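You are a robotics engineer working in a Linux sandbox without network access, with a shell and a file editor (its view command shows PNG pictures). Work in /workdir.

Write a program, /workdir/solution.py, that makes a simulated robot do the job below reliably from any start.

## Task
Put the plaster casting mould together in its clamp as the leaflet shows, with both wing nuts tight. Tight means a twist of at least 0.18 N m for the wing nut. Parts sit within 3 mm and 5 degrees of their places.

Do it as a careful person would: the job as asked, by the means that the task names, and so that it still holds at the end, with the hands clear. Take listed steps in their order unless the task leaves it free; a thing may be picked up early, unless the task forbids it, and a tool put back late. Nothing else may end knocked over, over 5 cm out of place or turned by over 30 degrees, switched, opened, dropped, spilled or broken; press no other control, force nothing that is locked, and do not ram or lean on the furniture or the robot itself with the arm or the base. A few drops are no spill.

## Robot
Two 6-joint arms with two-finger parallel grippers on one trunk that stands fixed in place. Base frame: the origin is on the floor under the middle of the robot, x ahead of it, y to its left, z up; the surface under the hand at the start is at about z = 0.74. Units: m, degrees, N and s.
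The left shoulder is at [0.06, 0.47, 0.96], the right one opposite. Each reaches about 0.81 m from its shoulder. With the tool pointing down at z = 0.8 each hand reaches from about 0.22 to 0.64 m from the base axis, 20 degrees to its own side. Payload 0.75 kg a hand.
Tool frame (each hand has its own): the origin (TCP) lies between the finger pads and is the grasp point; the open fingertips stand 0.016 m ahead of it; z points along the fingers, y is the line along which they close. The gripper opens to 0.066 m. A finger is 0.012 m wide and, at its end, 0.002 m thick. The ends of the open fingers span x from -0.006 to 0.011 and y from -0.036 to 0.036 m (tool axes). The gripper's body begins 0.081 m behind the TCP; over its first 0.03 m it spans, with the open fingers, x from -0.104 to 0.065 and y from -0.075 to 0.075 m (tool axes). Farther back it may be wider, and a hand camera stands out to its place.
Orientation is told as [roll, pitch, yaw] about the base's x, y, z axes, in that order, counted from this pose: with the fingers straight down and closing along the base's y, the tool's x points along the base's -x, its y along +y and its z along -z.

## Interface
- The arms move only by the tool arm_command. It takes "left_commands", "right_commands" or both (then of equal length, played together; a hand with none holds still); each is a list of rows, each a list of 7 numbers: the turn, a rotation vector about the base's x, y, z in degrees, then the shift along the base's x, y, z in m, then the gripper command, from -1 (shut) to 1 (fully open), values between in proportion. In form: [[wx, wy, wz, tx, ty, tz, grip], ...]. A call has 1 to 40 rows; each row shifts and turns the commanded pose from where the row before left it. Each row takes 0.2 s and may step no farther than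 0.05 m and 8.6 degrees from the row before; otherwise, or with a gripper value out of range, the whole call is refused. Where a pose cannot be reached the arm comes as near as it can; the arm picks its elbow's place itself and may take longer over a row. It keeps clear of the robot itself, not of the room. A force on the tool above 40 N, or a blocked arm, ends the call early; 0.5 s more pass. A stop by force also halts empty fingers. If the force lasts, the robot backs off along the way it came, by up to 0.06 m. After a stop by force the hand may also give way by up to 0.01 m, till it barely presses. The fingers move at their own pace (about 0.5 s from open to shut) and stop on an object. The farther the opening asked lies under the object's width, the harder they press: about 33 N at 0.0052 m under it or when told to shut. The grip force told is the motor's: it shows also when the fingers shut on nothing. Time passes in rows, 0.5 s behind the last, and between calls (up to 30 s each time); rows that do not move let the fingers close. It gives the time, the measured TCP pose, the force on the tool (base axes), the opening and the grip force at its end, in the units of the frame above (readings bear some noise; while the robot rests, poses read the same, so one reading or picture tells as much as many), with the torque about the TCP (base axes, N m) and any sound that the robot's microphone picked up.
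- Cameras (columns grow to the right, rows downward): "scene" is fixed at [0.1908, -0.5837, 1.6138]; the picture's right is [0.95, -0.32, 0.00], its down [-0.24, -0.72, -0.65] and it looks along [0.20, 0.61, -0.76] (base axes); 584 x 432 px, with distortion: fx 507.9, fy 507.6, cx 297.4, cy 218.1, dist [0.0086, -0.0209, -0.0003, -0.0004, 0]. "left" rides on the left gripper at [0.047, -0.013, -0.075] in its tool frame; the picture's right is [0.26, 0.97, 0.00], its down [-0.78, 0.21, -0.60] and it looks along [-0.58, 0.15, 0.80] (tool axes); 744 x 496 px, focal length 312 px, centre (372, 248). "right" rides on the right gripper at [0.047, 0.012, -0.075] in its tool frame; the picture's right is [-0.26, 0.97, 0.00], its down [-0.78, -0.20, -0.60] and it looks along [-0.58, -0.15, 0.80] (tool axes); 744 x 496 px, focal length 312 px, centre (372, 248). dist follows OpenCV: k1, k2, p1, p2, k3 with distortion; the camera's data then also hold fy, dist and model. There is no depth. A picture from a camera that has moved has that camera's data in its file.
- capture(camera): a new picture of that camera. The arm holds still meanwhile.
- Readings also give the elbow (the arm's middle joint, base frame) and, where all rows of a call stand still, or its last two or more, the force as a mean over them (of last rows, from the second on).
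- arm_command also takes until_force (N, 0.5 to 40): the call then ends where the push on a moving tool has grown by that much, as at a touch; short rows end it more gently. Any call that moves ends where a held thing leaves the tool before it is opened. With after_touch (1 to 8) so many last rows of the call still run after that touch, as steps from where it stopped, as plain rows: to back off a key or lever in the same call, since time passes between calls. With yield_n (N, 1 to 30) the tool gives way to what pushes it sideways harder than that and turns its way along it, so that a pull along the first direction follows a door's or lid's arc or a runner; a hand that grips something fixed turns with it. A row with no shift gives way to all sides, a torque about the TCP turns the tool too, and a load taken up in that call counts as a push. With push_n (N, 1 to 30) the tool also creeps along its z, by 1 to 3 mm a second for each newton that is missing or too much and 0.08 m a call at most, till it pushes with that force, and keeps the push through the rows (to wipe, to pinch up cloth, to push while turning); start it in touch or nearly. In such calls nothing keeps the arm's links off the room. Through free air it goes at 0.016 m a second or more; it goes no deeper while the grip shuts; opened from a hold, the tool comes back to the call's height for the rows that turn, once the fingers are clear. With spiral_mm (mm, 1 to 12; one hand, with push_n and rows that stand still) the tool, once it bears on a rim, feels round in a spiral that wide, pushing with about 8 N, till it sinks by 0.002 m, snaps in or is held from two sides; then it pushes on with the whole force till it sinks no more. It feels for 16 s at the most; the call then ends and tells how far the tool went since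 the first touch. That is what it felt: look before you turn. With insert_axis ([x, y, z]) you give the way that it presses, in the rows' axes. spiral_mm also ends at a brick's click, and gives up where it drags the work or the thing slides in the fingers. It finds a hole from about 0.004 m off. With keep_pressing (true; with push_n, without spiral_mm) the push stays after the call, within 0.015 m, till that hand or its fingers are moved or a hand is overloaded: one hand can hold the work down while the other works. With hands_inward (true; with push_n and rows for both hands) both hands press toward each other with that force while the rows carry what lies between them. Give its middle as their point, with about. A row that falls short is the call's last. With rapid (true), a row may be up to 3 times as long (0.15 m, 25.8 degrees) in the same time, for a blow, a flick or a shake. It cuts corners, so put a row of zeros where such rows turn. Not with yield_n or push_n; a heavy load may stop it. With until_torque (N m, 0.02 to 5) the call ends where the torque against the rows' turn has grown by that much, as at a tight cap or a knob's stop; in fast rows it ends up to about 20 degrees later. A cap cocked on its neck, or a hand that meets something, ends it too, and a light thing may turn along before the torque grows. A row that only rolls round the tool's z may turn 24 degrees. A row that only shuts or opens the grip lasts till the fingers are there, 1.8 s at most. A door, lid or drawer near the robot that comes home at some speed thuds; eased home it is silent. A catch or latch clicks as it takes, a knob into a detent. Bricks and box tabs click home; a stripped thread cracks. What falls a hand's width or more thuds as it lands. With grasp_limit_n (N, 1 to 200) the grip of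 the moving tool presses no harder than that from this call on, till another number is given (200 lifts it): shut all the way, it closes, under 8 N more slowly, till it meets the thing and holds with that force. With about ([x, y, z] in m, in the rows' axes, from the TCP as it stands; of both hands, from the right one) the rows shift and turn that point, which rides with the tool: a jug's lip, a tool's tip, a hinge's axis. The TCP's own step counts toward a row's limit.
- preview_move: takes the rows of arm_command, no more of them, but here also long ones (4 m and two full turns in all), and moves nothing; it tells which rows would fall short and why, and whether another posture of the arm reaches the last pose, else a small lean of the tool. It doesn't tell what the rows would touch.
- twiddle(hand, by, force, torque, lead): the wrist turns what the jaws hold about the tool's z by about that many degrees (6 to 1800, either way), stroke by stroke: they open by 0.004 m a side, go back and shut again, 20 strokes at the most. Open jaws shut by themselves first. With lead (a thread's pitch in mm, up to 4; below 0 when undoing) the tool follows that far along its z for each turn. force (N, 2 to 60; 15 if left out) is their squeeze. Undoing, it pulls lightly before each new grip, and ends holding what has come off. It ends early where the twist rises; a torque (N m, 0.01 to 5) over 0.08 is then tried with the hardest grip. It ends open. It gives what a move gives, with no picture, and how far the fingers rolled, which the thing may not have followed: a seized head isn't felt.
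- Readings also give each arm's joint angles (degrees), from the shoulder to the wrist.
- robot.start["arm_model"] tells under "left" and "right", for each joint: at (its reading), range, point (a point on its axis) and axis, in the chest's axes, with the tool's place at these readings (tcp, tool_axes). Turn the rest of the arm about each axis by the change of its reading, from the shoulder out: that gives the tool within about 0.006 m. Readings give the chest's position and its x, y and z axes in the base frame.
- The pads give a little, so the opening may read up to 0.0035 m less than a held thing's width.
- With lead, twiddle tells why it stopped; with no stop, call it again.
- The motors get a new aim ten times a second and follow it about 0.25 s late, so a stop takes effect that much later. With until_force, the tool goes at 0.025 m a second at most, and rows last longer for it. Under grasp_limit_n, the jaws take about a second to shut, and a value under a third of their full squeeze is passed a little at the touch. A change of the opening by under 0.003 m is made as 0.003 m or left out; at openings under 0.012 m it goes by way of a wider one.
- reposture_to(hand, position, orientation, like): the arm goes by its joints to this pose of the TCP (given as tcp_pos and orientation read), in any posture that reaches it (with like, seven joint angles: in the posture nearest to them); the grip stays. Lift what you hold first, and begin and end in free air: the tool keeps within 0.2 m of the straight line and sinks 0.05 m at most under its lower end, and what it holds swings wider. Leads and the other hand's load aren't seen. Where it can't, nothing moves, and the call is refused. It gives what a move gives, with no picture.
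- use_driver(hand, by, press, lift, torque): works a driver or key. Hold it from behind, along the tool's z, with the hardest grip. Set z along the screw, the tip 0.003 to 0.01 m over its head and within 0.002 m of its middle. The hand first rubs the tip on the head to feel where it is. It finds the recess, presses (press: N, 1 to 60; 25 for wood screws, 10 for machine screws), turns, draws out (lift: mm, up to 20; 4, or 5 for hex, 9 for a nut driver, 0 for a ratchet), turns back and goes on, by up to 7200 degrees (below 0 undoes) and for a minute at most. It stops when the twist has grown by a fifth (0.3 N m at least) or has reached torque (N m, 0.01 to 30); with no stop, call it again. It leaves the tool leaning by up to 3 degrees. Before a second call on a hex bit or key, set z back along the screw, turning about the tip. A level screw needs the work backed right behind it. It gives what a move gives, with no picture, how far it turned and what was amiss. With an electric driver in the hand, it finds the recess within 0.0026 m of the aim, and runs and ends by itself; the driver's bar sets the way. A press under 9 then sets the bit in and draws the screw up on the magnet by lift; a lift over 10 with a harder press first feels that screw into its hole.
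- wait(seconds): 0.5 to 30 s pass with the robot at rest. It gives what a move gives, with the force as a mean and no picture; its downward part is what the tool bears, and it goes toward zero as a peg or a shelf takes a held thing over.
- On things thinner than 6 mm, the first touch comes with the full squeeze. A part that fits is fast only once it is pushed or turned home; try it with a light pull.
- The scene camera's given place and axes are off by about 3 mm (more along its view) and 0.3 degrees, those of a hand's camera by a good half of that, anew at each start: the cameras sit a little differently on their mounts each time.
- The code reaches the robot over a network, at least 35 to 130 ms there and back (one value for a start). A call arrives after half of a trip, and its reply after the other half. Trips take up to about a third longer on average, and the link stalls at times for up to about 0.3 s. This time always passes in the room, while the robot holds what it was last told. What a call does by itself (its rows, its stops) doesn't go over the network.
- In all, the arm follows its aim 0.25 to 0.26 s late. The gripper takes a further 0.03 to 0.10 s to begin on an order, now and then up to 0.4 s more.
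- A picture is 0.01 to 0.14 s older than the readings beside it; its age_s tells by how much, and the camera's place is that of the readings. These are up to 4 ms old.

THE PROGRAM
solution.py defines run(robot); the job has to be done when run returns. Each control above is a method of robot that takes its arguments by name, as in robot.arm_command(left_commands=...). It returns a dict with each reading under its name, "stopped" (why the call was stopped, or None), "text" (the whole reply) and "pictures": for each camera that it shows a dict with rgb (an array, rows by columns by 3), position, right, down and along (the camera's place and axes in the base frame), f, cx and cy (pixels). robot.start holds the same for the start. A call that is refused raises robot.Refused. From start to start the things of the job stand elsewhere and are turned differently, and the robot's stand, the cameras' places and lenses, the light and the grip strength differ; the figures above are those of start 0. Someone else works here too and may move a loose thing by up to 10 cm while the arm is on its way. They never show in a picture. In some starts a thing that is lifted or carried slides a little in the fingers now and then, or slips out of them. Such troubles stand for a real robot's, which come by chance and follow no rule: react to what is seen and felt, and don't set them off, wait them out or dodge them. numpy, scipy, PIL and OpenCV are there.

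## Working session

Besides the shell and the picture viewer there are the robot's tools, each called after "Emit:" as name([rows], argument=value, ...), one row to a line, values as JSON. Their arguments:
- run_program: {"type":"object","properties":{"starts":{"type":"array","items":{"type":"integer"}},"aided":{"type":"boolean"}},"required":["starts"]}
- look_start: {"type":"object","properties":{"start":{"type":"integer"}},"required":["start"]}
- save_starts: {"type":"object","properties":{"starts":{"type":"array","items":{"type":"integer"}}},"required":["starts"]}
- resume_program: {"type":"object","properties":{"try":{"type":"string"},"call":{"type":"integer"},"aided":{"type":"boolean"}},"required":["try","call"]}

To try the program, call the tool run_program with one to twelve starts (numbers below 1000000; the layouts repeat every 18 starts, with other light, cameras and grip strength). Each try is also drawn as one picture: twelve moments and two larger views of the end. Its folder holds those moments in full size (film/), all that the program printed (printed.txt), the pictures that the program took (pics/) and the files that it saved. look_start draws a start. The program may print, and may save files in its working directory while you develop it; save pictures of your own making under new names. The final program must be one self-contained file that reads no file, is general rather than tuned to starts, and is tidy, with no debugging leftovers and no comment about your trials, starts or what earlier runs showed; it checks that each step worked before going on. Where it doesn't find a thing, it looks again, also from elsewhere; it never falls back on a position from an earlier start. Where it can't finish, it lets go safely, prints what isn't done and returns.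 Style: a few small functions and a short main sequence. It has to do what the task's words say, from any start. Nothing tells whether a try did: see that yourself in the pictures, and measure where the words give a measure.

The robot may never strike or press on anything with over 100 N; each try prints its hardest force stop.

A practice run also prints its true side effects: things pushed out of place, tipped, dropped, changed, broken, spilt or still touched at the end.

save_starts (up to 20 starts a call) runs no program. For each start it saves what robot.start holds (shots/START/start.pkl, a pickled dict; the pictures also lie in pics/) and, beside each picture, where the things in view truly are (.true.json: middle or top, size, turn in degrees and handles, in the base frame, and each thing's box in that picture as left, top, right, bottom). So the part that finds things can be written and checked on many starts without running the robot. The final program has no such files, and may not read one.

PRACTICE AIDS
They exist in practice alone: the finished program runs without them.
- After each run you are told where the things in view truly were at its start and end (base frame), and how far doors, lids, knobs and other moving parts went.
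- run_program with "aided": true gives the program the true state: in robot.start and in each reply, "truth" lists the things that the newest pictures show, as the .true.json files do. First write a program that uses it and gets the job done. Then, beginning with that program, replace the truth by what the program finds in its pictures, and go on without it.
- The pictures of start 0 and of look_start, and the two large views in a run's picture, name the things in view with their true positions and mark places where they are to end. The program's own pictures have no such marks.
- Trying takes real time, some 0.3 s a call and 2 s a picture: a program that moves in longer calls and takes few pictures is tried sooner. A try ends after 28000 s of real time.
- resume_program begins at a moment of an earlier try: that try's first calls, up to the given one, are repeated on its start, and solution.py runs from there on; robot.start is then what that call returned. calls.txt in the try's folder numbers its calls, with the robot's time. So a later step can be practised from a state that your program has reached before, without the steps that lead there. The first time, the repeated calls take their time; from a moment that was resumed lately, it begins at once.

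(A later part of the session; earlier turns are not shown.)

```bash
cd /workdir; cat src/p8_main.py; cat src/p3_arm.py; cat build.py
```

```text
# ---------------------------------------------------------------- the job

def withdraw(cell):
    """Put down whatever is held and take both hands out of the way."""
    for action in (set_down, Cell.park):
        try:
            action(cell)
        except Trouble as trouble:
            print(f"While withdrawing, {trouble}.")


def run(robot):
    cell = Cell(robot)
    try:
        cell.survey()
        fetch_early(cell)
        for _ in range(4):
            assemble(cell)
            if fasten(cell):
                break
        else:
            raise Trouble("the wing nuts do not get tight")
        print("The mould is together and both wing nuts are tight.")
    except Trouble as trouble:
        missing = [step.name for step in undone(cell)]
        print(f"Stopped: {trouble}. Not done: {', '.join(missing + ['tightening'])}.")
    withdraw(cell)


# ---------------------------------------------------------------- the arms

SHOULDER = {"left": np.array([60, 470, 220]), "right": np.array([60, -470, 220])}
SIGNS = {"left": np.array([-1, 1, 1, -1, 1, -1]), "right": np.ones(6)}
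LINKS = [(0, 0, 0), (0, 0, 0), (60, 0, 300), (300, 0, 0), (0, 0, 0), (0, 0, 0)]
JOINT_AXES = "zyyxyx"
UPPER_ARM, FOREARM, HAND, REACH = np.hypot(60, 300), 300, 199.7, 603
LIMITS = np.array([(-120, -80, 20, -165, 12, -165), (120, 68, 165, 165, 120, 165)])
STOPS = np.array([(-175, -104, 18, -174, 5, -174), (175, 69.8, 177, 174, 125.5, 174)])
FRICTION, STIFFNESS = np.array([0.2, 0.6, 0.15, 0, 0, 0]), np.array([26, 85, 67, 11, 27, 3])
WIDEST, TIP = 66, np.array([3.4, 0, 16])
LEVEL = np.array([1, 1, 0.35])


def links(hand, q):
    """The frames of the six joints and of the tool."""
    frames = [shift(*SHOULDER[hand])]
    for link, axis, angle in zip(LINKS, JOINT_AXES, SIGNS[hand] * q - [0, 0, 90, 0, 0, 0]):
        frames.append(frames[-1] @ shift(*link) @ turn(axis, angle))
    return frames[1:] + [frames[-1] @ turn("y", 90) @ shift(z=HAND)]


def wrist(hand, T):
    return T[..., :3, 3] - HAND * T[..., :3, 2] - SHOULDER[hand]


def joints(hand, T):
    """The joint angles for one tool pose or for many."""
    w = wrist(hand, T)
    d = np.minimum(norm(w, axis=-1), UPPER_ARM + FOREARM - 0.5)
    swing, rise = np.arctan2(w[..., 1], w[..., 0]), np.arctan2(w[..., 2], norm(w[..., :2], axis=-1))
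    upper, lower = (np.arccos((a * a + d * d - b * b) / (2 * a * d)) for a, b in ((UPPER_ARM, FOREARM), (FOREARM, UPPER_ARM)))
    shoulder, pitch = np.arctan2(300, 60) - rise - upper, lower - rise
    x = np.stack([np.cos(swing) * np.cos(pitch), np.sin(swing) * np.cos(pitch), -np.sin(pitch)], -1)
    y = np.stack([-np.sin(swing), np.cos(swing), 0 * swing], -1)
    M = np.stack([x, y, np.cross(x, y)], -2) @ T[..., :3, :3]
    angles = [swing, shoulder, pitch + np.pi / 2 - shoulder, np.arctan2(M[..., 1, 2], -M[..., 2, 2]),
              np.arccos(M[..., 0, 2].clip(-1, 1)), np.arctan2(M[..., 0, 1], -M[..., 0, 0])]
    return SIGNS[hand] * np.degrees(np.stack(angles, -1))


def between(A, B, steps):
    """Poses along the straight way from A to B."""
    return [A @ twist(untwist(inv(A) @ B) * (k + 1) / steps) for k in range(steps)]


class Linkage(Frame):
    """Where the joint readings put the tool; its states are the errors of those readings."""

    def __init__(self, belief, hand):
        super().__init__(belief)
        self.hand, self.q = hand, None
        belief.restart(self.i, np.array([1, 1, 2, 2, 2, 2.5]))

    def frames(self):
        return links(self.hand, self.q + self.belief.mean[self.i])

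    def pose(self):
        return self.frames()[-1]

    def sway(self):
        sway = np.zeros((6, STATES))
        columns = [adjoint(T)[:, 3 + "xyz".index(axis)] for T, axis in zip(self.frames(), JOINT_AXES)]
        sway[:, self.i] = np.array(columns).T * SIGNS[self.hand]
        return sway


class Arm:
    """Moves one tool to true poses, making up for friction and for the errors of the readings."""

    def __init__(self, robot, belief, hand):
        self.robot, self.hand, self.load = robot, hand, None
        self.linkage = Linkage(belief, hand)
        self.tool = Frame(belief).put(np.eye(4), FIRM, self.linkage)
        self.fingers = Thing(belief, "fingers").put(np.eye(4), FIRM, self.tool)
        self.read(robot.start)
        self.mount = inv(links(hand, self.linkage.q)[-1]) @ camera_pose(robot.start["pictures"][hand])
        self.camera = Frame(belief).put(self.mount, loose(1.8, 0.2), self.tool)
        self.command, self.heading, self.opening, self.in_step = self.linkage.q, np.zeros(6), WIDEST, False
        self.seen_at = np.zeros(6)

    def read(self, reply):
        T = shift(*(1000 * np.array(reply[self.hand + "_tcp_pos"]) - [0, 0, TABLE_HEIGHT]))
        roll, pitch, yaw = reply[self.hand + "_orientation"]
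        self.linkage.q = joints(self.hand, T @ turn("z", yaw) @ turn("y", pitch) @ turn("x", roll) @ DOWN)
        self.width, self.reply = 1000 * reply[self.hand + "_gripper_width"], reply
        self.fingers.shape = fingers(round(self.width, 1))

    def aim(self, T):
        """The joint readings at which the tool truly is at T."""
        return joints(self.hand, T @ inv(self.tool.local())) - self.linkage.belief.mean[self.linkage.i]

    def true(self, q):
        return links(self.hand, q + self.linkage.belief.mean[self.linkage.i])[-1] @ self.tool.local()

    def reaches(self, T):
        q = self.aim(T)
        return (norm(wrist(self.hand, T), axis=-1) <= REACH + 0.5) & ((q > LIMITS[0]) & (q < LIMITS[1])).all(-1)

    def body(self, T, opening):
        """The hand at T and the forearm behind it, as shapes with their poses."""
        return [(gripper(round(opening), self.hand), T), (FOREARM_SHAPE, links(self.hand, joints(self.hand, T))[2])]

    def viewpoint(self, point, distance, tilt, roll=0, swing=0):
        """The tool pose from which the camera sees a point, clear of the fingers."""
        return (shift(*point) @ turn("z", swing + bearing(point - SHOULDER[self.hand])) @ turn("y", -tilt)
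                @ turn("z", roll) @ DOWN @ shift(*-carry(self.mount, distance * unit(np.array([0, -0.4, 1])))))

    def within_reach(self, T):
        """T, drawn level toward the shoulder as far as needed."""
        w = wrist(self.hand, T)
        excess = max(0, norm(w[:2]) - np.sqrt(max(0, (REACH - 2) ** 2 - w[2] ** 2)))
        return shift(*(-excess * unit(w[:2]))) @ T

    def rows(self, goal, pace):
        """Rows that take the command to the joint angles goal."""
        for count in range(1, 400):
            poses = [links(self.hand, q)[-1] for q in np.linspace(self.command, goal, count + 1)]
            steps = np.array([np.r_[untwist(B @ inv(A))[3:], (B - A)[:3, 3] / 1000] for A, B in zip(poses, poses[1:])])
            roll_only = np.allclose(goal[:5], self.command[:5])
            if (norm(steps[:, :3], axis=1).max() <= pace * (23 if roll_only else 8.4)
                    and norm(steps[:, 3:], axis=1).max() <= pace * 0.048):
                break
        self.command = goal
        return [[*map(float, step), self.opening * 2 / WIDEST - 1] for step in steps]

    def lag(self):
        """The twist from the tool as it is read to the tool as it is commanded."""
        return untwist(inv(links(self.hand, self.linkage.q)[-1]) @ links(self.hand, self.command)[-1])

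    def send(self, rows, **options):
        """Play rows; gives whether the arm got through them."""
        for k in range(0, len(rows), 40):
            self.read(self.robot.arm_command(**{self.hand + "_commands": rows[k:k + 40]}, **options))
            astray = k + 40 >= len(rows) and norm(self.lag() / loose(70, 12)) > 1
            dropped = self.load and self.width < 0.8
            if self.reply["stopped"] or "push_n" in options or astray or dropped:
                self.command, self.heading, self.in_step = self.linkage.q, np.zeros(6), False
                if dropped:
                    thing, self.load = self.load, None
                    thing.lose()
                    raise Trouble(f"the {thing.kind} has slipped out of the hand")
                return False
        return True

    def follow(self, path, pace=0.8):
        """Pass through a list of joint readings; a joint that turns back first takes up its friction."""
        rows, at = [], self.linkage.q
        sag = self.command - at - FRICTION * self.heading
        for q, pace in zip(path, np.broadcast_to(pace, len(path))):
            self.heading = np.where(np.abs(q - at) > 0.08, np.sign(q - at), self.heading)
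            rows += self.rows((q + sag + FRICTION * self.heading).clip(*STOPS), pace)
            at = q
        return self.send(rows)

    def slide(self, *goals):
        """Go straight from pose to pose; a push that the hand exerts is kept."""
        poses = [self.tool.pose(), *goals]
        return self.follow([self.aim(T) for A, B in zip(poses, goals) for T in between(A, B, int(1 + norm((B - A)[:3, 3]) // 8))])

    def miss(self, goal, points):
        """How far points of the tool are from where goal has them; height counts less."""
        return (carry(goal, points) - carry(self.tool.pose(), points)) * LEVEL

    def correct(self, goal, points):
        """One step toward goal; the wrist does the fine part."""
        step = self.aim(goal) - self.linkage.q
        step[:3] *= np.abs(step[:3]) > (0.25, 0.15, 0.4)
        slope = lever(carry(self.tool.pose(), points)) @ self.linkage.sway()[:, self.linkage.i]
        slope = (slope * LEVEL[:, None]).reshape(-1, 6)
        left, own = self.miss(goal, points).ravel() - slope @ step, slope[:, 3:]
        step[3:] += np.linalg.solve(own.T @ own + 0.2 * len(points) * np.eye(3), own.T @ left).clip(-1.5, 1.5)
        self.follow([self.linkage.q + step * [1, 1, 1, 0.75, 0.75, 0.75]])

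    def settle(self, goal, points, tolerance):
        """Go straight to a pose and correct till the points are in place; gives whether they came near."""
        sag = self.lag()
        self.slide(goal)
        for k in range(8):
            miss = norm(self.miss(goal, points), axis=1).max()
            blocked = self.reply["stopped"] or norm((self.lag() - sag) / loose(28, 6)) > 1
            if miss < tolerance * (1 + k / 10) or k == 7 or blocked:
                return miss < 2 * tolerance
            self.correct(goal, points)

    def press(self, T, force):
        """Go to a pose at which the fingertips touch something, and on till the soft joints give this force."""
        slope = lever(carry(T, TIP)) @ self.linkage.sway()[:, self.linkage.i]
        self.follow([self.aim(T) + force @ slope / STIFFNESS], 0.1)

    def grip(self, opening):
        self.opening = float(opening)
        self.send(self.rows(self.command, 1) * 2)

    def synchronise(self, anyway=False):
        """In free air, make the robot's commanded pose known again; it jumps at a stop and creeps over many calls."""
        if anyway or not self.in_step:
            with suppress(self.robot.Refused):
                reply = self.robot.reposture_to(
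                    hand=self.hand, position=self.reply[self.hand + "_tcp_pos"],
                    orientation=self.reply[self.hand + "_orientation"], like=self.reply[self.hand + "_joint angles"])
                self.command, self.heading, self.in_step = self.linkage.q, np.zeros(6), True
                self.read(reply)
import sys,glob
parts=[open(f).read() for f in sorted(glob.glob('/workdir/src/p*.py'))]
RESUME="""
def run(robot):
    c=start_cell(robot,'/workdir/runs/%s/mark_%s.pkl',%s)
    for a in c.arms:
        a.read(robot.start); a.command=a.linkage.q; a.in_step=False
    try:
        try: assemble(c); fasten(c); print('The mould is together.')
        except Trouble as e: print('Stopped:',e)
    except Exception: print(traceback.format_exc())
    mark('end'); say('real %%.0f cpu %%.0f' %% (time.time() - DBG['t0'], time.process_time())); print(' '*2500)
"""
def piece(a):
    if a[0]=='@': r,n=a[1:].split(':'); return RESUME%(r,n,n)
    if '=' in a: return '\n'+a+'\n'
    return open('/workdir/dev/'+a).read()
if len(sys.argv)>1: parts+=[open('/workdir/dev/tail.py').read()]+[piece(a) for a in sys.argv[1:]]
src=''.join(parts); compile(src,'solution.py','exec'); open('/workdir/solution.py','w').write(src); print(src.count('\n'),'lines')
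```

```bash
cd /workdir; cat src/p4_cell.py src/p5_plan.py
```

```text
# ---------------------------------------------------------------- looking and moving about

KINDS = ["clamp", "leaflet", "foot", "collar", "bar", "side", "side", "side", "side", "nut", "nut"]
PARKED = np.array([65, -20, 105, 0, 95, 0])
PLAY = {"foot": flat(0.7, 0.5), "side": flat(0.4, 0.4), "collar": flat(0.5, 0.4),
        "bar": np.array([0.7, 0.7, 0.2, 0.2, 0.2, 0.4]), "nut": np.array([0.15, 0.15, 0.4, 0.2, 0.2, 6])}
SLIP = np.array([1, 0.4, 1, 1, 1.5, 1.2])
ROOMY, LEVELS = 22, (0, 90, 130, 170, 210, 250, 290, 340)


class Cell:
    """The robot and everything that it knows of its table."""

    def __init__(self, robot):
        self.robot, self.belief = robot, Belief()
        self.things = [Thing(self.belief, kind) for kind in KINDS]
        self.clamp, self.foot, self.parts = self.things[0], self.things[2], self.things[2:]
        self.margin, self.reserved = 5, []
        self.arms = [Arm(robot, self.belief, hand) for hand in SHOULDER]
        self.scene = Frame(self.belief).put(camera_pose(robot.start["pictures"]["scene"]), loose(3, 0.3))

    def capture(self, arm):
        if arm is None:
            return View(self.robot.capture(camera="scene")["pictures"]["scene"], self.scene, self.things)
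        picture = self.robot.capture(camera=arm.hand)["pictures"][arm.hand]
        arm.linkage.q = joints(arm.hand, camera_pose(picture) @ inv(arm.mount))
        if np.abs(arm.linkage.q - arm.seen_at).max() > 0.05:
            arm.tool.put(np.eye(4), loose(0.7, 0.15), arm.linkage)
            arm.linkage.drift(np.full(6, 0.06))
        arm.seen_at = arm.linkage.q
        return View(picture, arm.camera, self.things + [a.fingers for a in self.arms])

    def other(self, arm):
        return self.arms[arm is self.arms[0]]

    def look(self, arm=None, seek=()):
        """Take a picture and bring what is known up to date; search it for lost things of the kinds in seek."""
        view = self.capture(arm)
        if arm and not arm.load:
            measure(view, arm.fingers)
        for thing in sorted(view.known(), key=lambda t: t.parent is not None and not t.seat):
            if thing.kind in ("leaflet", "fingers") or thing.fell:
                continue
            if thing.seat:
                thing.rattle(PLAY[thing.kind])
            elif thing.parent is None and thing is not self.clamp:
                thing.nudge(1.5, 1.5)
            thing.score = measure(view, thing)
            if thing.score is not None and thing.parent is None and thing is not self.clamp:
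                thing.lost = thing.score < (NEEDED[thing.kind] if thing.lost else TRUSTED)
        moved = {t.kind for t in self.things if t.lost and t.score is not None}
        for kind in sorted(moved | set(seek), key=KINDS.index):
            search(view, [t for t in self.things if t.kind == kind and t.lost])
        return view

    def obstacles(self, but=()):
        held = [arm.load for arm in self.arms]
        return self.reserved + [(t.shape, t.pose()) for t in self.things
                                if t.anchor is not None and t not in held and t not in but]

    def room(self, arm, T, obstacles):
        """The least distance of the hand, with what it holds, from the obstacles."""
        moving = arm.body(T, max(arm.width, arm.opening))
        if arm.load:
            moving.append((arm.load.shape, T @ arm.load.local()))
        return min(clearance(*body, *obstacle) for body in moving for obstacle in obstacles + TABLE_AND_TRUNK)

    def way(self, arm, goal, level):
        """Joint readings that lead up to a level, across and down to goal."""
        legs = []
        for T in (arm.tool.pose(), goal):
            rise = max(0, level - T[2, 3])
            legs.append([arm.aim(T)] + [arm.aim(arm.within_reach(shift(z=z) @ T)).clip(*STOPS)
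                                        for z in np.linspace(0, rise, 2 + int(rise // 25))[1:] if rise])
        a, b = legs[0][-1], legs[1][-1]
        count = 2 + int((np.abs(b - a) / [3.5, 3.5, 5, 7, 7, 7]).max())
        return legs[0][1:] + list(np.linspace(a, b, count))[1:] + legs[1][-2::-1]

    def clearest_way(self, arm, goal, obstacles, levels):
        """The lowest way to goal that is clear, or else the clearest."""
        ends, best = [arm.tool.pose(), goal], (-np.inf, None)
        tight = [self.room(arm, T, obstacles) - 2 for T in ends]

        def spare(q):
            T = arm.true(q)
            needed = min(ROOMY, *(room + 0.1 * norm(untwist(inv(E) @ T)) for room, E in zip(tight, ends)))
            return self.room(arm, T, obstacles) - needed

        for level in levels:
            path = self.way(arm, goal, level)
            least = min(0, *map(spare, path))
            best = max(best, (least - level / 200, path), key=lambda b: b[0])
            if least == 0:
                break
        return best[1]

    def travel(self, arm, goal):
        """Go to a pose, slowly over the last stretch near things. If the arm is stopped, it tries a high way once."""
        other = self.other(arm)
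        obstacles = self.obstacles() + other.body(other.tool.pose(), other.opening)
        for levels in (LEVELS, LEVELS[-2:]):
            arm.synchronise(anyway=not arm.load and self.room(arm, arm.tool.pose(), obstacles) > ROOMY + 5)
            path = self.clearest_way(arm, goal, obstacles, levels)
            split = len(path)
            while split and self.room(arm, arm.true(path[split - 1]), obstacles) < ROOMY + 5:
                split -= 1
            if arm.follow(path[:split], 0.65 if arm.load else 0.9) and arm.follow(path[split:], 0.25):
                return
        raise Trouble("the arm was stopped on its way")

    def park(self, but=None):
        for arm in self.arms:
            if arm is not but and np.abs(arm.linkage.q - PARKED).max() > 5:
                self.travel(arm, arm.true(PARKED))

    def look_at(self, arm, point, distance, roll=0, tilt=0, seek=()):
        """Look at a point from above, or as nearly so as the arm reaches."""
        self.park(but=arm)
        for lean in range(tilt, 70, 5):
            T = arm.viewpoint(point, distance, lean, roll)
            if arm.reaches(T) and self.room(arm, T, self.obstacles()) > 25:
                self.travel(arm, T)
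                return self.look(arm, seek)
        return None

    def watch(self, arm, thing, pose, tools):
        """Bring the other hand's camera to where it best sees a thing at a pose while arm works at these tool poses."""
        watcher, points = self.other(arm), carry(pose, thing.shape.points[::7])
        obstacles = self.obstacles(but=[thing]) + [body for T in tools for body in arm.body(T, arm.opening)]
        best, watcher.opening = (np.inf, None), WIDEST
        for distance, tilt, swing in product((230, 270, 320, 380), (25, 40, 55), (-30, -15, 0, 15, 30)):
            T = watcher.viewpoint(carry(pose, thing.shape.centre) * [1, 1, 0.8], distance, tilt, swing=swing)
            cost = distance / 100 + ((tilt - 40) / 25) ** 2 + (swing / 50) ** 2
            if cost < best[0] and watcher.reaches(T) and self.room(watcher, T, obstacles) > 28:
                eye = (T @ watcher.mount)[:3, 3]
                hidden = cast(obstacles, eye, unit(points - eye))[0] < norm(points - eye, axis=1) - 2
                best = min(best, (cost + 4 * hidden.mean(), T), key=lambda b: b[0])
        if best[1] is not None:
            self.travel(watcher, best[1])

    def nearest_arm(self, point):
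        return min(self.arms, key=lambda arm: norm(SHOULDER[arm.hand] - point))

    def find(self, things):
        """Look for lost things with the scene camera, then with the hands: at any leads, and all over the table."""
        def missing():
            return {thing.kind for thing in things if thing.lost}

        def visits(lead):
            return sum(norm(lead.place - place) < 40 for place in visited)

        if not missing():
            return
        leads, visited = [Lead(0.7, t.kind, t.middle()) for t in things if t.lost and t.anchor is not None], []
        leads += [Lead(0.36, None, np.array([x, y, 0])) for y in (-150, -400, 100, 350, 550) for x in (400, 620)]
        self.park()
        view = self.look(seek=missing())
        while missing() and len(visited) < 26:
            found = [thing.middle() for thing in self.parts if not thing.lost]
            leads = [lead for lead in leads + (view.leads if view else [])
                     if not lead.kind or lead.kind in missing() and all(norm(lead.place - p) > 25 for p in found)]
            lead = max(leads, key=lambda lead: lead.score - 0.2 * visits(lead))
            distance, roll = min(330, 170 + 1.5 * SHAPES[lead.kind or "clamp"].radius), (0, 70, -70)[visits(lead) % 3]
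            view = self.look_at(self.nearest_arm(lead.place), lead.place, distance, roll, 10, missing())
            visited.append(lead.place)
            for thing in things:
                thing.fell |= thing.lost and thing.anchor is not None and len(visited) > 1
        for thing in things:
            if thing.lost:
                thing.put(None, FIRM)

    def survey(self):
        """Find the clamp, calibrate both arms on it, and find the parts."""
        self.park()
        self.look(seek=KINDS)
        self.find([self.clamp])
        if self.clamp.lost:
            raise Trouble("the clamp was not found")
        for arm in self.arms:
            good = 0
            for distance, roll, tilt in ((380, 0, 0), (320, 50, 0), (300, -50, 20), (350, 90, 0), (330, -20, 10)):
                if good < 3 and self.look_at(arm, self.clamp.pose()[:3, 3], distance, roll, tilt, seek=KINDS):
                    good += (self.clamp.score or 0) >= TRUSTED
        self.find(self.parts)


# ---------------------------------------------------------------- choosing grasps

BACK_OFF, REGRASP, DEAD_END, SHORTLIST = 45, 2.5, 40, 40
Pinch = namedtuple("Pinch", "place direction width opening cost slant lean past", defaults=(0, 0, 0, 0))
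PINCHES = {
    "foot": [Pinch((0, 0, 15), a, 42, 62, past=5) for a in range(0, 180, 15)],
    "side": [Pinch((0, 37, z), 0, 16, 36, cost, slant=40, lean=20) for z, cost in ((53, 0), (58, 1.5))],
    "collar": [Pinch(carry(turn("z", a), np.array([0, 43, 8.5])), a, 24, 44, slant=30) for a in range(0, 360, 90)],
    "bar": [Pinch((0, y, 3), 90, 50, 66, (y / 30) ** 2, slant=16) for y in range(-60, 61, 15)]
    + [Pinch((x, 0, 3), 90, 10, 24, cost=5, lean=20) for x in (-20, 20)],
    "nut": [Pinch((0, 0, 7), 0, 38, 58, slant=20, lean=15, past=5)]
    + [Pinch((0, 0, 2.5), a, 18, 52, cost=2, lean=10, past=7) for a in range(60, 121, 5)]
    + [Pinch((0, y, 10), 90, 4, 22, cost=3, slant=24, lean=10, past=5) for y in (-17, 17)],
    "lying nut": [Pinch((12, 0, 1), 0, 38, 52, slant=24, past=5)],
}


class Grasp:
    """The tool tilts about the line of the jaws. To reach far it may also slant or lean; the part then gives way."""

    def __init__(self, pinch, rest, flip, tilt, slant, lean):
        self.width, self.tilt, self.slant, self.lean = pinch.width, tilt, slant, lean
        self.opening = min(WIDEST, round(pinch.opening + (abs(slant) + abs(lean)) * (pinch.width > 10) / 2))
        x, y, z = pinch.place
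        z = max(z, min(z, 2.5) + self.opening / 2 * abs(np.sin(np.radians(lean)))) + 5.5 * abs(np.sin(np.radians(tilt)))
        self.at = inv(rest) @ shift(x, y, z) @ turn("z", pinch.direction + flip)
        self.firm = slant == 0 and abs(lean) <= 5 and pinch.width > 5
        self.awkward = (max(0, abs(tilt) - 30) / 8) ** 2 + pinch.cost  # What it costs more to seat a part so.
        self.cost = pinch.cost + (tilt / 30) ** 2 + abs(slant) / 4 + abs(lean) / 3
        self.past = pinch.past * np.sin(np.radians(tilt))  # Tilted fingers reach past the middle of a round part.
        self.pose = self.skewed(1)

    def skewed(self, share):
        return (self.at @ turn("z", share * self.slant) @ shift(x=-self.past)
                @ turn("x", share * self.lean) @ turn("y", self.tilt) @ DOWN @ shift(*-TIP))


@lru_cache(None)
def grasps(kind):
    rest = FALLEN["nut"][0] if kind == "lying nut" else np.eye(4)
    return [Grasp(pinch, rest, *angles) for pinch in PINCHES[kind] for angles in product(
        (0, 180), range(-55, 56, 5), np.unique(np.linspace(-pinch.slant, pinch.slant, 9)), range(-pinch.lean, pinch.lean + 1, 5))]


class Target:
    """Where a part may go, the cost of going there, and how high above it a part that misses would land."""

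    def __init__(self, local, cost, step=None, base=None):
        self.local, self.cost, self.step, self.base = local, cost, step, base
        self.rim, self.outward, self.wall = (step.rim, step.outward, step.wall) if step else (0, 0, 0)

    def pose(self, height=0, outward=0):
        return shift(z=height) @ (self.base.pose() if self.base else np.eye(4)) @ self.local @ shift(y=outward)

    def above(self):
        return self.pose(self.rim + 16, 2 * self.outward)

    def entrance(self):
        return self.pose(self.wall + 14, 4 * self.outward) if self.wall else self.above()

    def opening(self, width):
        """How far the fingers open to let go here; a part that leans needs room to right itself."""
        return min(WIDEST, round(width + 12 + 2 * np.degrees(np.arccos(min(1, self.local[2, 2])))))


def strain(arm, tools, above, wary=1):
    """What it costs an arm to work at these tool poses and at those above them; infinite if it can't."""
    q = arm.aim(tools)
    stretch = np.maximum(*(norm(wrist(arm.hand, T), axis=-1) for T in (tools, above)))
    fine = (stretch < REACH - 2) & ((q > LIMITS[0]) & (q < LIMITS[1])).all(-1)
    cost = wary * (np.maximum(0, stretch - 575) / 20) ** 2 + (q[..., 3] / 90) ** 2 + (q[..., 5] / 130) ** 4 + (20 / q[..., 4]) ** 2
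    return np.where(fine, cost, np.inf)


def take_costs(arm, poses, grasp):
    return strain(arm, poses @ grasp, shift(z=20) @ poses @ grasp)


def put_costs(arm, targets, tools):
    """For each target and each of these grasps, the cost of putting the part there; it may turn a little in the hand."""
    poses, above = (np.array(column)[:, None] @ tools for column in zip(*((t.pose(), t.above()) for t in targets)))
    return strain(arm, poses, above, wary=3) + [[t.cost] for t in targets]


def fits(cell, arm, thing, T, opening):
    """Whether the opened hand has room at T and on its way there."""
    obstacles = cell.obstacles(but=[thing]) + TABLE_AND_TRUNK
    return all(clearance(*body, *obstacle) > cell.margin for back in (5, BACK_OFF)
               for body in arm.body(T @ shift(z=-back), opening) for obstacle in obstacles)


def can_take(cell, arm, thing, grasp):
    return (clearance(gripper(grasp.opening - 5, arm.hand), grasp.pose, thing.shape, np.eye(4)) > -0.1
            and fits(cell, arm, thing, thing.pose() @ grasp.pose, grasp.opening))


def cheapest(table, allowed, count=1):
    """The indices of the lowest finite entries of a table that are allowed."""
    order = np.argsort(table, None)[:min(15 * SHORTLIST, np.isfinite(table).sum())]
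    return list(islice((i for i in zip(*np.unravel_index(order, table.shape)) if allowed(*i)), count))


def free_spots(cell, thing, seats):
    """Targets on the table; the best are those from which a part can be taken to a seat with a new grasp."""
    firm = [g for g in grasps(thing.kind) if g.firm]
    table = np.array([put_costs(arm, seats, np.array([g.pose for g in firm])) + [g.cost + g.awkward for g in firm]
                      + thing.failures[arm] for arm in cell.arms])
    endings = cheapest(table, lambda a, s, g: fits(
        cell, cell.arms[a], thing, seats[s].pose() @ firm[g].pose, seats[s].opening(firm[g].width)), SHORTLIST)
    poses = np.array([shift(x, y) @ turn("z", yaw) @ shift(*-thing.shape.centre[:2]) for x in range(320, 620, 55)
                      for y in range(-400, 401, 50) for yaw in range(0, SYMMETRY[thing.kind], 30)])
    onward = np.min([np.full(len(poses), DEAD_END)] + [
        table[a, s, g] + take_costs(cell.arms[a], poses, firm[g].pose) for a, s, g in endings], 0)
    obstacles = cell.obstacles(but=[thing])
    return [Target(T, REGRASP + thing.regrasps + cost) for T, cost in zip(poses, onward)
            if carry(T, thing.shape.sole)[:, 0].min() > 280
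            and all(clearance(thing.shape, T, *obstacle) >= 30 for obstacle in obstacles)]


def best_target(cell, arm, thing, tool, width, targets):
    """The cheapest target for a part in this grasp, with its cost."""
    table = put_costs(arm, targets, tool[None])[:, 0] if targets else np.zeros(0)
    for (t,) in cheapest(table, lambda t: fits(cell, arm, thing, targets[t].pose() @ tool, targets[t].opening(width))):
        return table[t], targets[t]
    return np.inf, None


Move = namedtuple("Move", "cost thing arm grasp targets", defaults=(np.inf, None, None, None, None))


def discourage(move):
    """Make moves like one that has failed dearer."""
    move.thing.failures[move.arm] += 1
    for grasp in grasps(move.thing.kind):
        grasp.cost += grasp.width == move.grasp.width and abs(grasp.tilt - move.grasp.tilt) <= 10


def access(cell, thing):
    """The least cost of taking a part at all."""
    options = grasps(thing.kind)
    table = np.array([take_costs(arm, thing.pose(), np.array([g.pose for g in options])) + [g.cost for g in options]
                      for arm in cell.arms])
    return min([np.inf] + [table[i] for i in cheapest(table, lambda a, g: can_take(cell, cell.arms[a], thing, options[g]))])


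def best_move(cell, thing, targets):
    """The cheapest way to take a part to one of the targets."""
    best, seating = Move(), any(t.step for t in targets)
    usable = [g for g in grasps("lying " * bool(tipped(thing.pose())) + thing.kind) if g.firm or not seating]
    tools = np.array([g.pose for g in usable])
    for arm in cell.arms if targets else ():
        taking = take_costs(arm, thing.pose(), tools) + [g.cost + seating * g.awkward for g in usable] + thing.failures[arm]
        least = taking + (put_costs(arm, targets, tools).min(0) if seating else min(t.cost for t in targets))
        for (g,) in cheapest(least, lambda g: can_take(cell, arm, thing, usable[g]), SHORTLIST):
            if least[g] < best.cost:
                cost = taking[g] + best_target(cell, arm, thing, tools[g], usable[g].width, targets)[0]
                best = Move(cost, thing, arm, usable[g], targets) if cost < best.cost else best
    return best


def plan(cell, things, seats):
    """The best next move of one of the things: to a seat, or to a spot where it can be grasped better; if any."""
    for cell.margin in (5, 3, 1):
        moves = [best_move(cell, thing, seats) for thing in things]
        if min(move.cost for move in moves) > REGRASP + 2:
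            moves += [best_move(cell, thing, free_spots(cell, thing, seats)) for thing in things]
        best = min(moves, key=lambda move: move.cost)
        if best.cost < DEAD_END:
            return best
    return None
```

```bash
cd /workdir; cat src/p6_handle.py
```

```text
# ---------------------------------------------------------------- picking and placing

COLLAR_Z = FOOT_FLOOR + SIDE_HEIGHT - RECESS
BAR_Z = BOARD_TOP + COLLAR_Z + COLLAR_HEIGHT
THREAD = 7.5
THREAD_Z = BAR_Z + BAR_HEIGHT + THREAD
Step = namedtuple("Step", "name kind pose rim outward wall leans", defaults=(0, 0, (0,)))
STEPS = [
    Step("foot", "foot", shift(z=BOARD_TOP), RECESS),
    Step("back side", "side", shift(z=FOOT_FLOOR) @ turn("z", -90), RECESS, 5, leans=range(0, 13, 3)),
    Step("left side", "side", shift(z=FOOT_FLOOR), RECESS, 5, SIDE_HEIGHT),
    Step("right side", "side", shift(z=FOOT_FLOOR) @ turn("z", 180), RECESS, 5, SIDE_HEIGHT),
    Step("front side", "side", shift(z=FOOT_FLOOR) @ turn("z", 90), RECESS, 6, SIDE_HEIGHT),
    Step("collar", "collar", shift(z=COLLAR_Z), RECESS),
    Step("bar", "bar", shift(z=BAR_Z), ROD_TOP - BAR_Z),
    Step("left wing nut", "nut", shift(0, ROD_Y, THREAD_Z), ROD_TOP - THREAD_Z),
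    Step("right wing nut", "nut", shift(0, -ROD_Y, THREAD_Z), ROD_TOP - THREAD_Z),
]
MOULD = Shape(square(56, 56, BOARD_TOP, BAR_Z, PLASTER), box(-25, 25, -103, 103, BAR_Z, BAR_Z + BAR_HEIGHT), step=5)
FINGERTIPS = TIP + [[0, 10, 0], [0, -10, 0]]


def seats(cell, step):
    """The poses in which a part may go into its place. The sides and the collar go by the foot."""
    base = cell.foot if step.kind in ("side", "collar") else cell.clamp
    heel = shift(*SHAPES[step.kind].sole[0])
    return [Target(step.pose @ turn("z", yaw) @ heel @ turn("x", lean) @ inv(heel), lean / 2, step, base)
            for yaw in range(0, 360, 15 if step.kind == "nut" else SYMMETRY[step.kind]) for lean in step.leans]


def seated(cell, step):
    """The part that is in a step's place, if any."""
    return next((thing for thing in cell.parts if thing.seat is step), None)


def undone(cell):
    return [step for step in STEPS if not seated(cell, step)]


def spots_for(cell, thing):
    """Free spots on the table, rated for the next step that needs such a part."""
    return free_spots(cell, thing, seats(cell, next(step for step in undone(cell) if step.kind == thing.kind)))


def offsets(thing, pose):
    """How far the corners of a part's sole lie from where they would be at a pose."""
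    return carry(thing.pose(), thing.shape.sole) - carry(pose, thing.shape.sole)


def check_hold(cell, arm, watched=False, poses=()):
    """See how the part lies in the hand, with the other hand's camera too if it watches; it may have slid or turned."""
    thing = arm.load
    fingertips = inv(thing.local()) @ shift(*TIP)
    thing.drift(SLIP / 2, fingertips)
    views = [cell.look(eye) for eye in [arm] + [cell.other(arm)] * watched]
    tool, obstacles = arm.tool.pose(), cell.obstacles() + TABLE_AND_TRUNK
    up = tool[2, :3]
    moves = [np.r_[-way * up, 0, 0, 0] for way in (0, -5, 5, 10)] + [
        np.r_[0, 0, 0, angle * axis] for angle in (-7, 7) for axis in (up, np.eye(3)[1])]
    for _ in range(3):
        rivals = [shift(*TIP) @ twist(move) @ shift(*-TIP) @ thing.local() for move in moves] + list(poses)
        rivals = [T for T in rivals if all(clearance(thing.shape, tool @ T, *obstacle) > -4 for obstacle in obstacles)]
        if not measure_from(views, thing, rivals, 2 * SLIP, fingertips):
            break


def close_in(cell, arm, thing, tool):
    """Bring the open fingers round a part, to a pose in its frame; gives whether they got there."""
    thing.origin = thing.pose()
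    cell.park(but=arm)
    cell.travel(arm, arm.within_reach(thing.origin @ tool @ shift(z=-BACK_OFF)))
    for back, tolerance in ((22, 2.5), (0, 1.5)):
        cell.look(arm)
        if thing.lost or norm(offsets(thing, thing.origin), axis=1).max() > 15:
            raise Trouble(f"the {thing.kind} is not where it was")
        if not arm.settle(arm.within_reach(thing.pose() @ tool @ shift(z=-back)), FINGERTIPS, tolerance):
            return False
    return True


def back_off(arm):
    arm.slide(arm.within_reach(arm.tool.pose() @ shift(z=-BACK_OFF)))


def pick(cell, move):
    """Take a part and lift it; if it isn't held as it should be, let it go again where it stood."""
    arm, thing, grasp = move.arm, move.thing, move.grasp
    arm.opening = grasp.opening
    if close_in(cell, arm, thing, grasp.pose):
        arm.grip(0)
    if not arm.opening and abs(arm.width - grasp.width) <= 7 and arm.width > 0.8:
        down = arm.tool.pose()
        arm.load = thing.put(inv(down) @ thing.pose(), loose(2, 2), arm.tool)
        arm.slide(arm.within_reach(shift(z=25) @ down))
        check_hold(cell, arm, poses=[] if grasp.firm else [inv(grasp.skewed(share)) for share in (0.5, 0)])
        if thing.score > 0.35 and norm(carry(thing.local() @ grasp.pose, TIP) - TIP) < 10:
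            return
        arm.slide(down)
        arm.load = None
        thing.lay(thing.origin, 4, 4)
    arm.grip(grasp.opening)
    back_off(arm)
    cell.look(arm)
    raise Trouble(f"the fingers did not get a good hold of the {thing.kind}")


def pass_neighbours(cell, arm, target):
    """Lower the held side past the tops of its neighbours, from well outside its place."""
    thing = arm.load
    for _ in range(3):
        check_hold(cell, arm, watched=True)
        high, low = (arm.within_reach(T @ inv(thing.local())) for T in (target.entrance(), target.above()))
        arm.settle(high, carry(thing.local(), thing.shape.sole), 4)
        hovering = arm.command
        arm.slide(low)
        if offsets(thing, target.above())[:, 2].mean() < 20:
            return
        arm.send(arm.rows(hovering, 0.3))
    raise Trouble("the side catches on its neighbour")


def insert(cell, arm, target):
    """Bring the held part down into its place, unless it has turned in the hand so that this is out of reach.

    A side is drawn in against the foot's boss, which centres it. The bar and the nuts may feel for the rods.
    """
    thing, rim, outward = arm.load, target.rim, target.outward
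    entered = rim - 2.5

    def tool(height, outward=0):
        return target.pose(height, outward) @ inv(thing.local())

    def height():
        check_hold(cell, arm, watched=bool(target.step))
        return offsets(thing, target.pose())[:, 2].mean()

    def aside():
        return norm(offsets(thing, target.pose())[:, :2].mean(0)) > 3 + outward / 2

    for attempt in range(5):
        for lift, tolerance in ((9, 2.5), (5, 1.1 if target.step and not outward else 2)):
            height()
            if target.step and not arm.reaches(tool(rim + lift, outward)):
                return False
            arm.settle(tool(rim + lift, outward), carry(thing.local(), thing.shape.sole), tolerance)
        hovering = arm.command
        arm.slide(tool(rim + 2, outward), tool(rim + 1, -outward / 2), tool(rim - 5, -outward / 2))
        if not target.step:
            return True
        now = height()
        if now > max(1.5, rim - 6):
            circle = [turn("z", a) @ [2.5, 0, -2 - a / 60, 0] for a in range(0, 361, 45)]
            arm.slide(tool(now + 2), *[shift(*v[:3]) @ tool(now, -outward / 4) for v in circle], tool(now - 8))
            now = height()
        if now > entered and attempt and thing.kind in ("bar", "nut") and not aside():
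            arm.send(arm.rows(arm.command, 1) * 2, push_n=5, spiral_mm=4, insert_axis=[0, 0, -1])
            now = height()
        if 2.5 < now < entered and not aside():
            arm.slide(tool(-5))
            now = height()
        if abs(now) < min(entered, 4.5) and not aside():
            return True
        arm.send(arm.rows(hovering, 0.3))
        arm.slide(shift(z=8) @ arm.tool.pose())
        arm.synchronise()
    raise Trouble(f"the {thing.kind} does not go into its place")


def take_as_seated(thing, target):
    thing.put(target.local if thing.kind == "nut" else target.step.pose, PLAY[thing.kind], target.base)
    thing.seat, thing.lost, thing.fell, thing.turned = target.step, False, False, 0


def confirm(cell, thing, views=()):
    """Look from new viewpoints till it is clear that a part is in its seat. Close by, it counts as loose; else as lost."""
    seat, nut = thing.anchor, thing.kind == "nut"
    nearby = [shift(z=z) @ seat @ turn("z", yaw) for z in (0, 3, 6) for yaw in range(0, 1 + 165 * nut, 15)]
    corners = thing.shape.sole * (not nut)
    further = ([cell.look_at(arm, thing.middle(), 230, roll, 10)] for roll, arm in product((0, 70), cell.arms))
    for views in chain([views], further):
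        views = [view for view in views if view and agreement(view, thing) is not None]
        if not views:
            continue
        if min(agreement(view, thing) for view in views) >= 0.7:
            return
        measure_from(views, thing, nearby, loose(2.5, 3))
        moved = norm(carry(thing.local(), corners) - carry(seat, corners), axis=1).max() > 3.5 + 2.5 * nut
        if moved and thing.score >= TRUSTED and min(agreement(view, thing) or 0 for view in views) > 0.4:
            thing.put(thing.pose(), loose(1, 1)).seat = None
            return
        thing.put(seat, PLAY[thing.kind], thing.parent)
        if not moved and thing.score >= TRUSTED:
            return
    thing.lose()


def check_seat(cell, arm, thing):
    """See with both cameras that a part has stayed in its seat and has knocked no side out."""
    def unseen(part):
        return max((score for score in (agreement(view, part) for view in views) if score is not None), default=1) < 0.3

    views = [cell.look(eye) for eye in (arm, cell.other(arm))]
    doubtful = [part for part in cell.parts if part.seat and part is not thing and part.kind == thing.kind == "side" and unseen(part)]
    confirm(cell, thing, views)
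    for part in doubtful:
        confirm(cell, part)


def recover(cell, things):
    """Find those of the parts that are lost. One that fell right above the next free place may have dropped into it."""
    for thing in things:
        if thing.fell and thing.kind == undone(cell)[0].kind:
            target = seats(cell, undone(cell)[0])[0]
            if thing.anchor is None or norm(offsets(thing, target.pose())[:, :2].mean(0)) < 50:
                take_as_seated(thing, target)
                confirm(cell, thing)
    cell.find(things)


def place(cell, arm, target):
    """Put the held part down at a target, draw back and see where it is."""
    thing, step = arm.load, target.step
    entrance, above, down = (T @ inv(thing.local()) for T in (target.entrance(), target.above(), target.pose()))
    cell.travel(arm, arm.within_reach(entrance))
    if step:
        cell.watch(arm, thing, target.pose(), [entrance, above, down, down @ shift(z=-BACK_OFF)])
    if target.wall:
        pass_neighbours(cell, arm, target)
    if not insert(cell, arm, target):
        return
    arm.load = None
    arm.grip(target.opening(arm.width))
    if step:
        take_as_seated(thing, target)
        back_off(arm)
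        check_seat(cell, arm, thing)
    else:
        thing.lay(upright(thing.pose()), 2, 2).regrasps += 1
        back_off(arm)
        cell.look(arm)


def target_for_load(cell, arm, targets):
    """The best target for the way that a part really lies in the hand, if any."""
    for cell.margin in (4, 2, 0, -3):
        target = best_target(cell, arm, arm.load, inv(arm.load.local()), arm.width, targets)[1]
        if target:
            return target
    return None


def set_down(cell):
    """Put whatever is held on a free spot of the table, or else back where it came from."""
    for arm in cell.arms:
        if arm.load:
            place(cell, arm, target_for_load(cell, arm, spots_for(cell, arm.load)) or Target(arm.load.origin, 0))


def carry_out(cell, move):
    """Pick a part and put it at one of the move's targets, or else on the table."""
    try:
        pick(cell, move)
        for _ in range(4):
            target = move.arm.load and target_for_load(cell, move.arm, move.targets)
            if target:
                place(cell, move.arm, target)
        if move.arm.load:
            raise Trouble(f"the {move.thing.kind} has turned too far in the hand")
    except Trouble as trouble:
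        print(f"Trying again, since {trouble}.")
        discourage(move)
        with suppress(Trouble):
            set_down(cell)
    recover(cell, [thing for thing in cell.parts if thing is move.thing or thing.fell and thing.anchor is not None])


def hemmed_in(cell, thing):
    """Whether the finished mould would make a part much harder to take."""
    cell.margin = 5
    now, cell.reserved = access(cell, thing), [(MOULD, cell.clamp.pose())]
    later, cell.reserved = access(cell, thing), []
    return later > now + 2 * REGRASP


def fetch_early(cell):
    """Bring out the parts that the finished mould would hem in."""
    for thing, _ in product(cell.parts[1:], range(3)):
        if not thing.lost and hemmed_in(cell, thing):
            move = best_move(cell, thing, spots_for(cell, thing))
            if move.cost < DEAD_END:
                carry_out(cell, move)


def assemble(cell):
    """Work through the leaflet, always at the first step that isn't done."""
    tries = Counter()
    while undone(cell):
        step = undone(cell)[0]
        tries[step.name] += 1
        if tries[step.name] > 18:
            raise Trouble(f"the {step.name} could not be put in place")
        parts = [thing for thing in cell.parts if thing.kind == step.kind and not thing.seat]
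        if all(thing.lost for thing in parts):
            recover(cell, parts)
            if seated(cell, step):
                continue
        found = [thing for thing in parts if not thing.lost]
        standing = [thing for thing in found if not tipped(thing.pose())]
        move = standing and plan(cell, standing, seats(cell, step))
        if move:
            carry_out(cell, move)
        elif not found:
            raise Trouble(f"the {step.kind} was not found")
        elif not any(rescue(cell, thing) for thing in sorted(found, key=standing.__contains__)):
            tries[step.name] += 6
            for thing in found:
                thing.lose()
```

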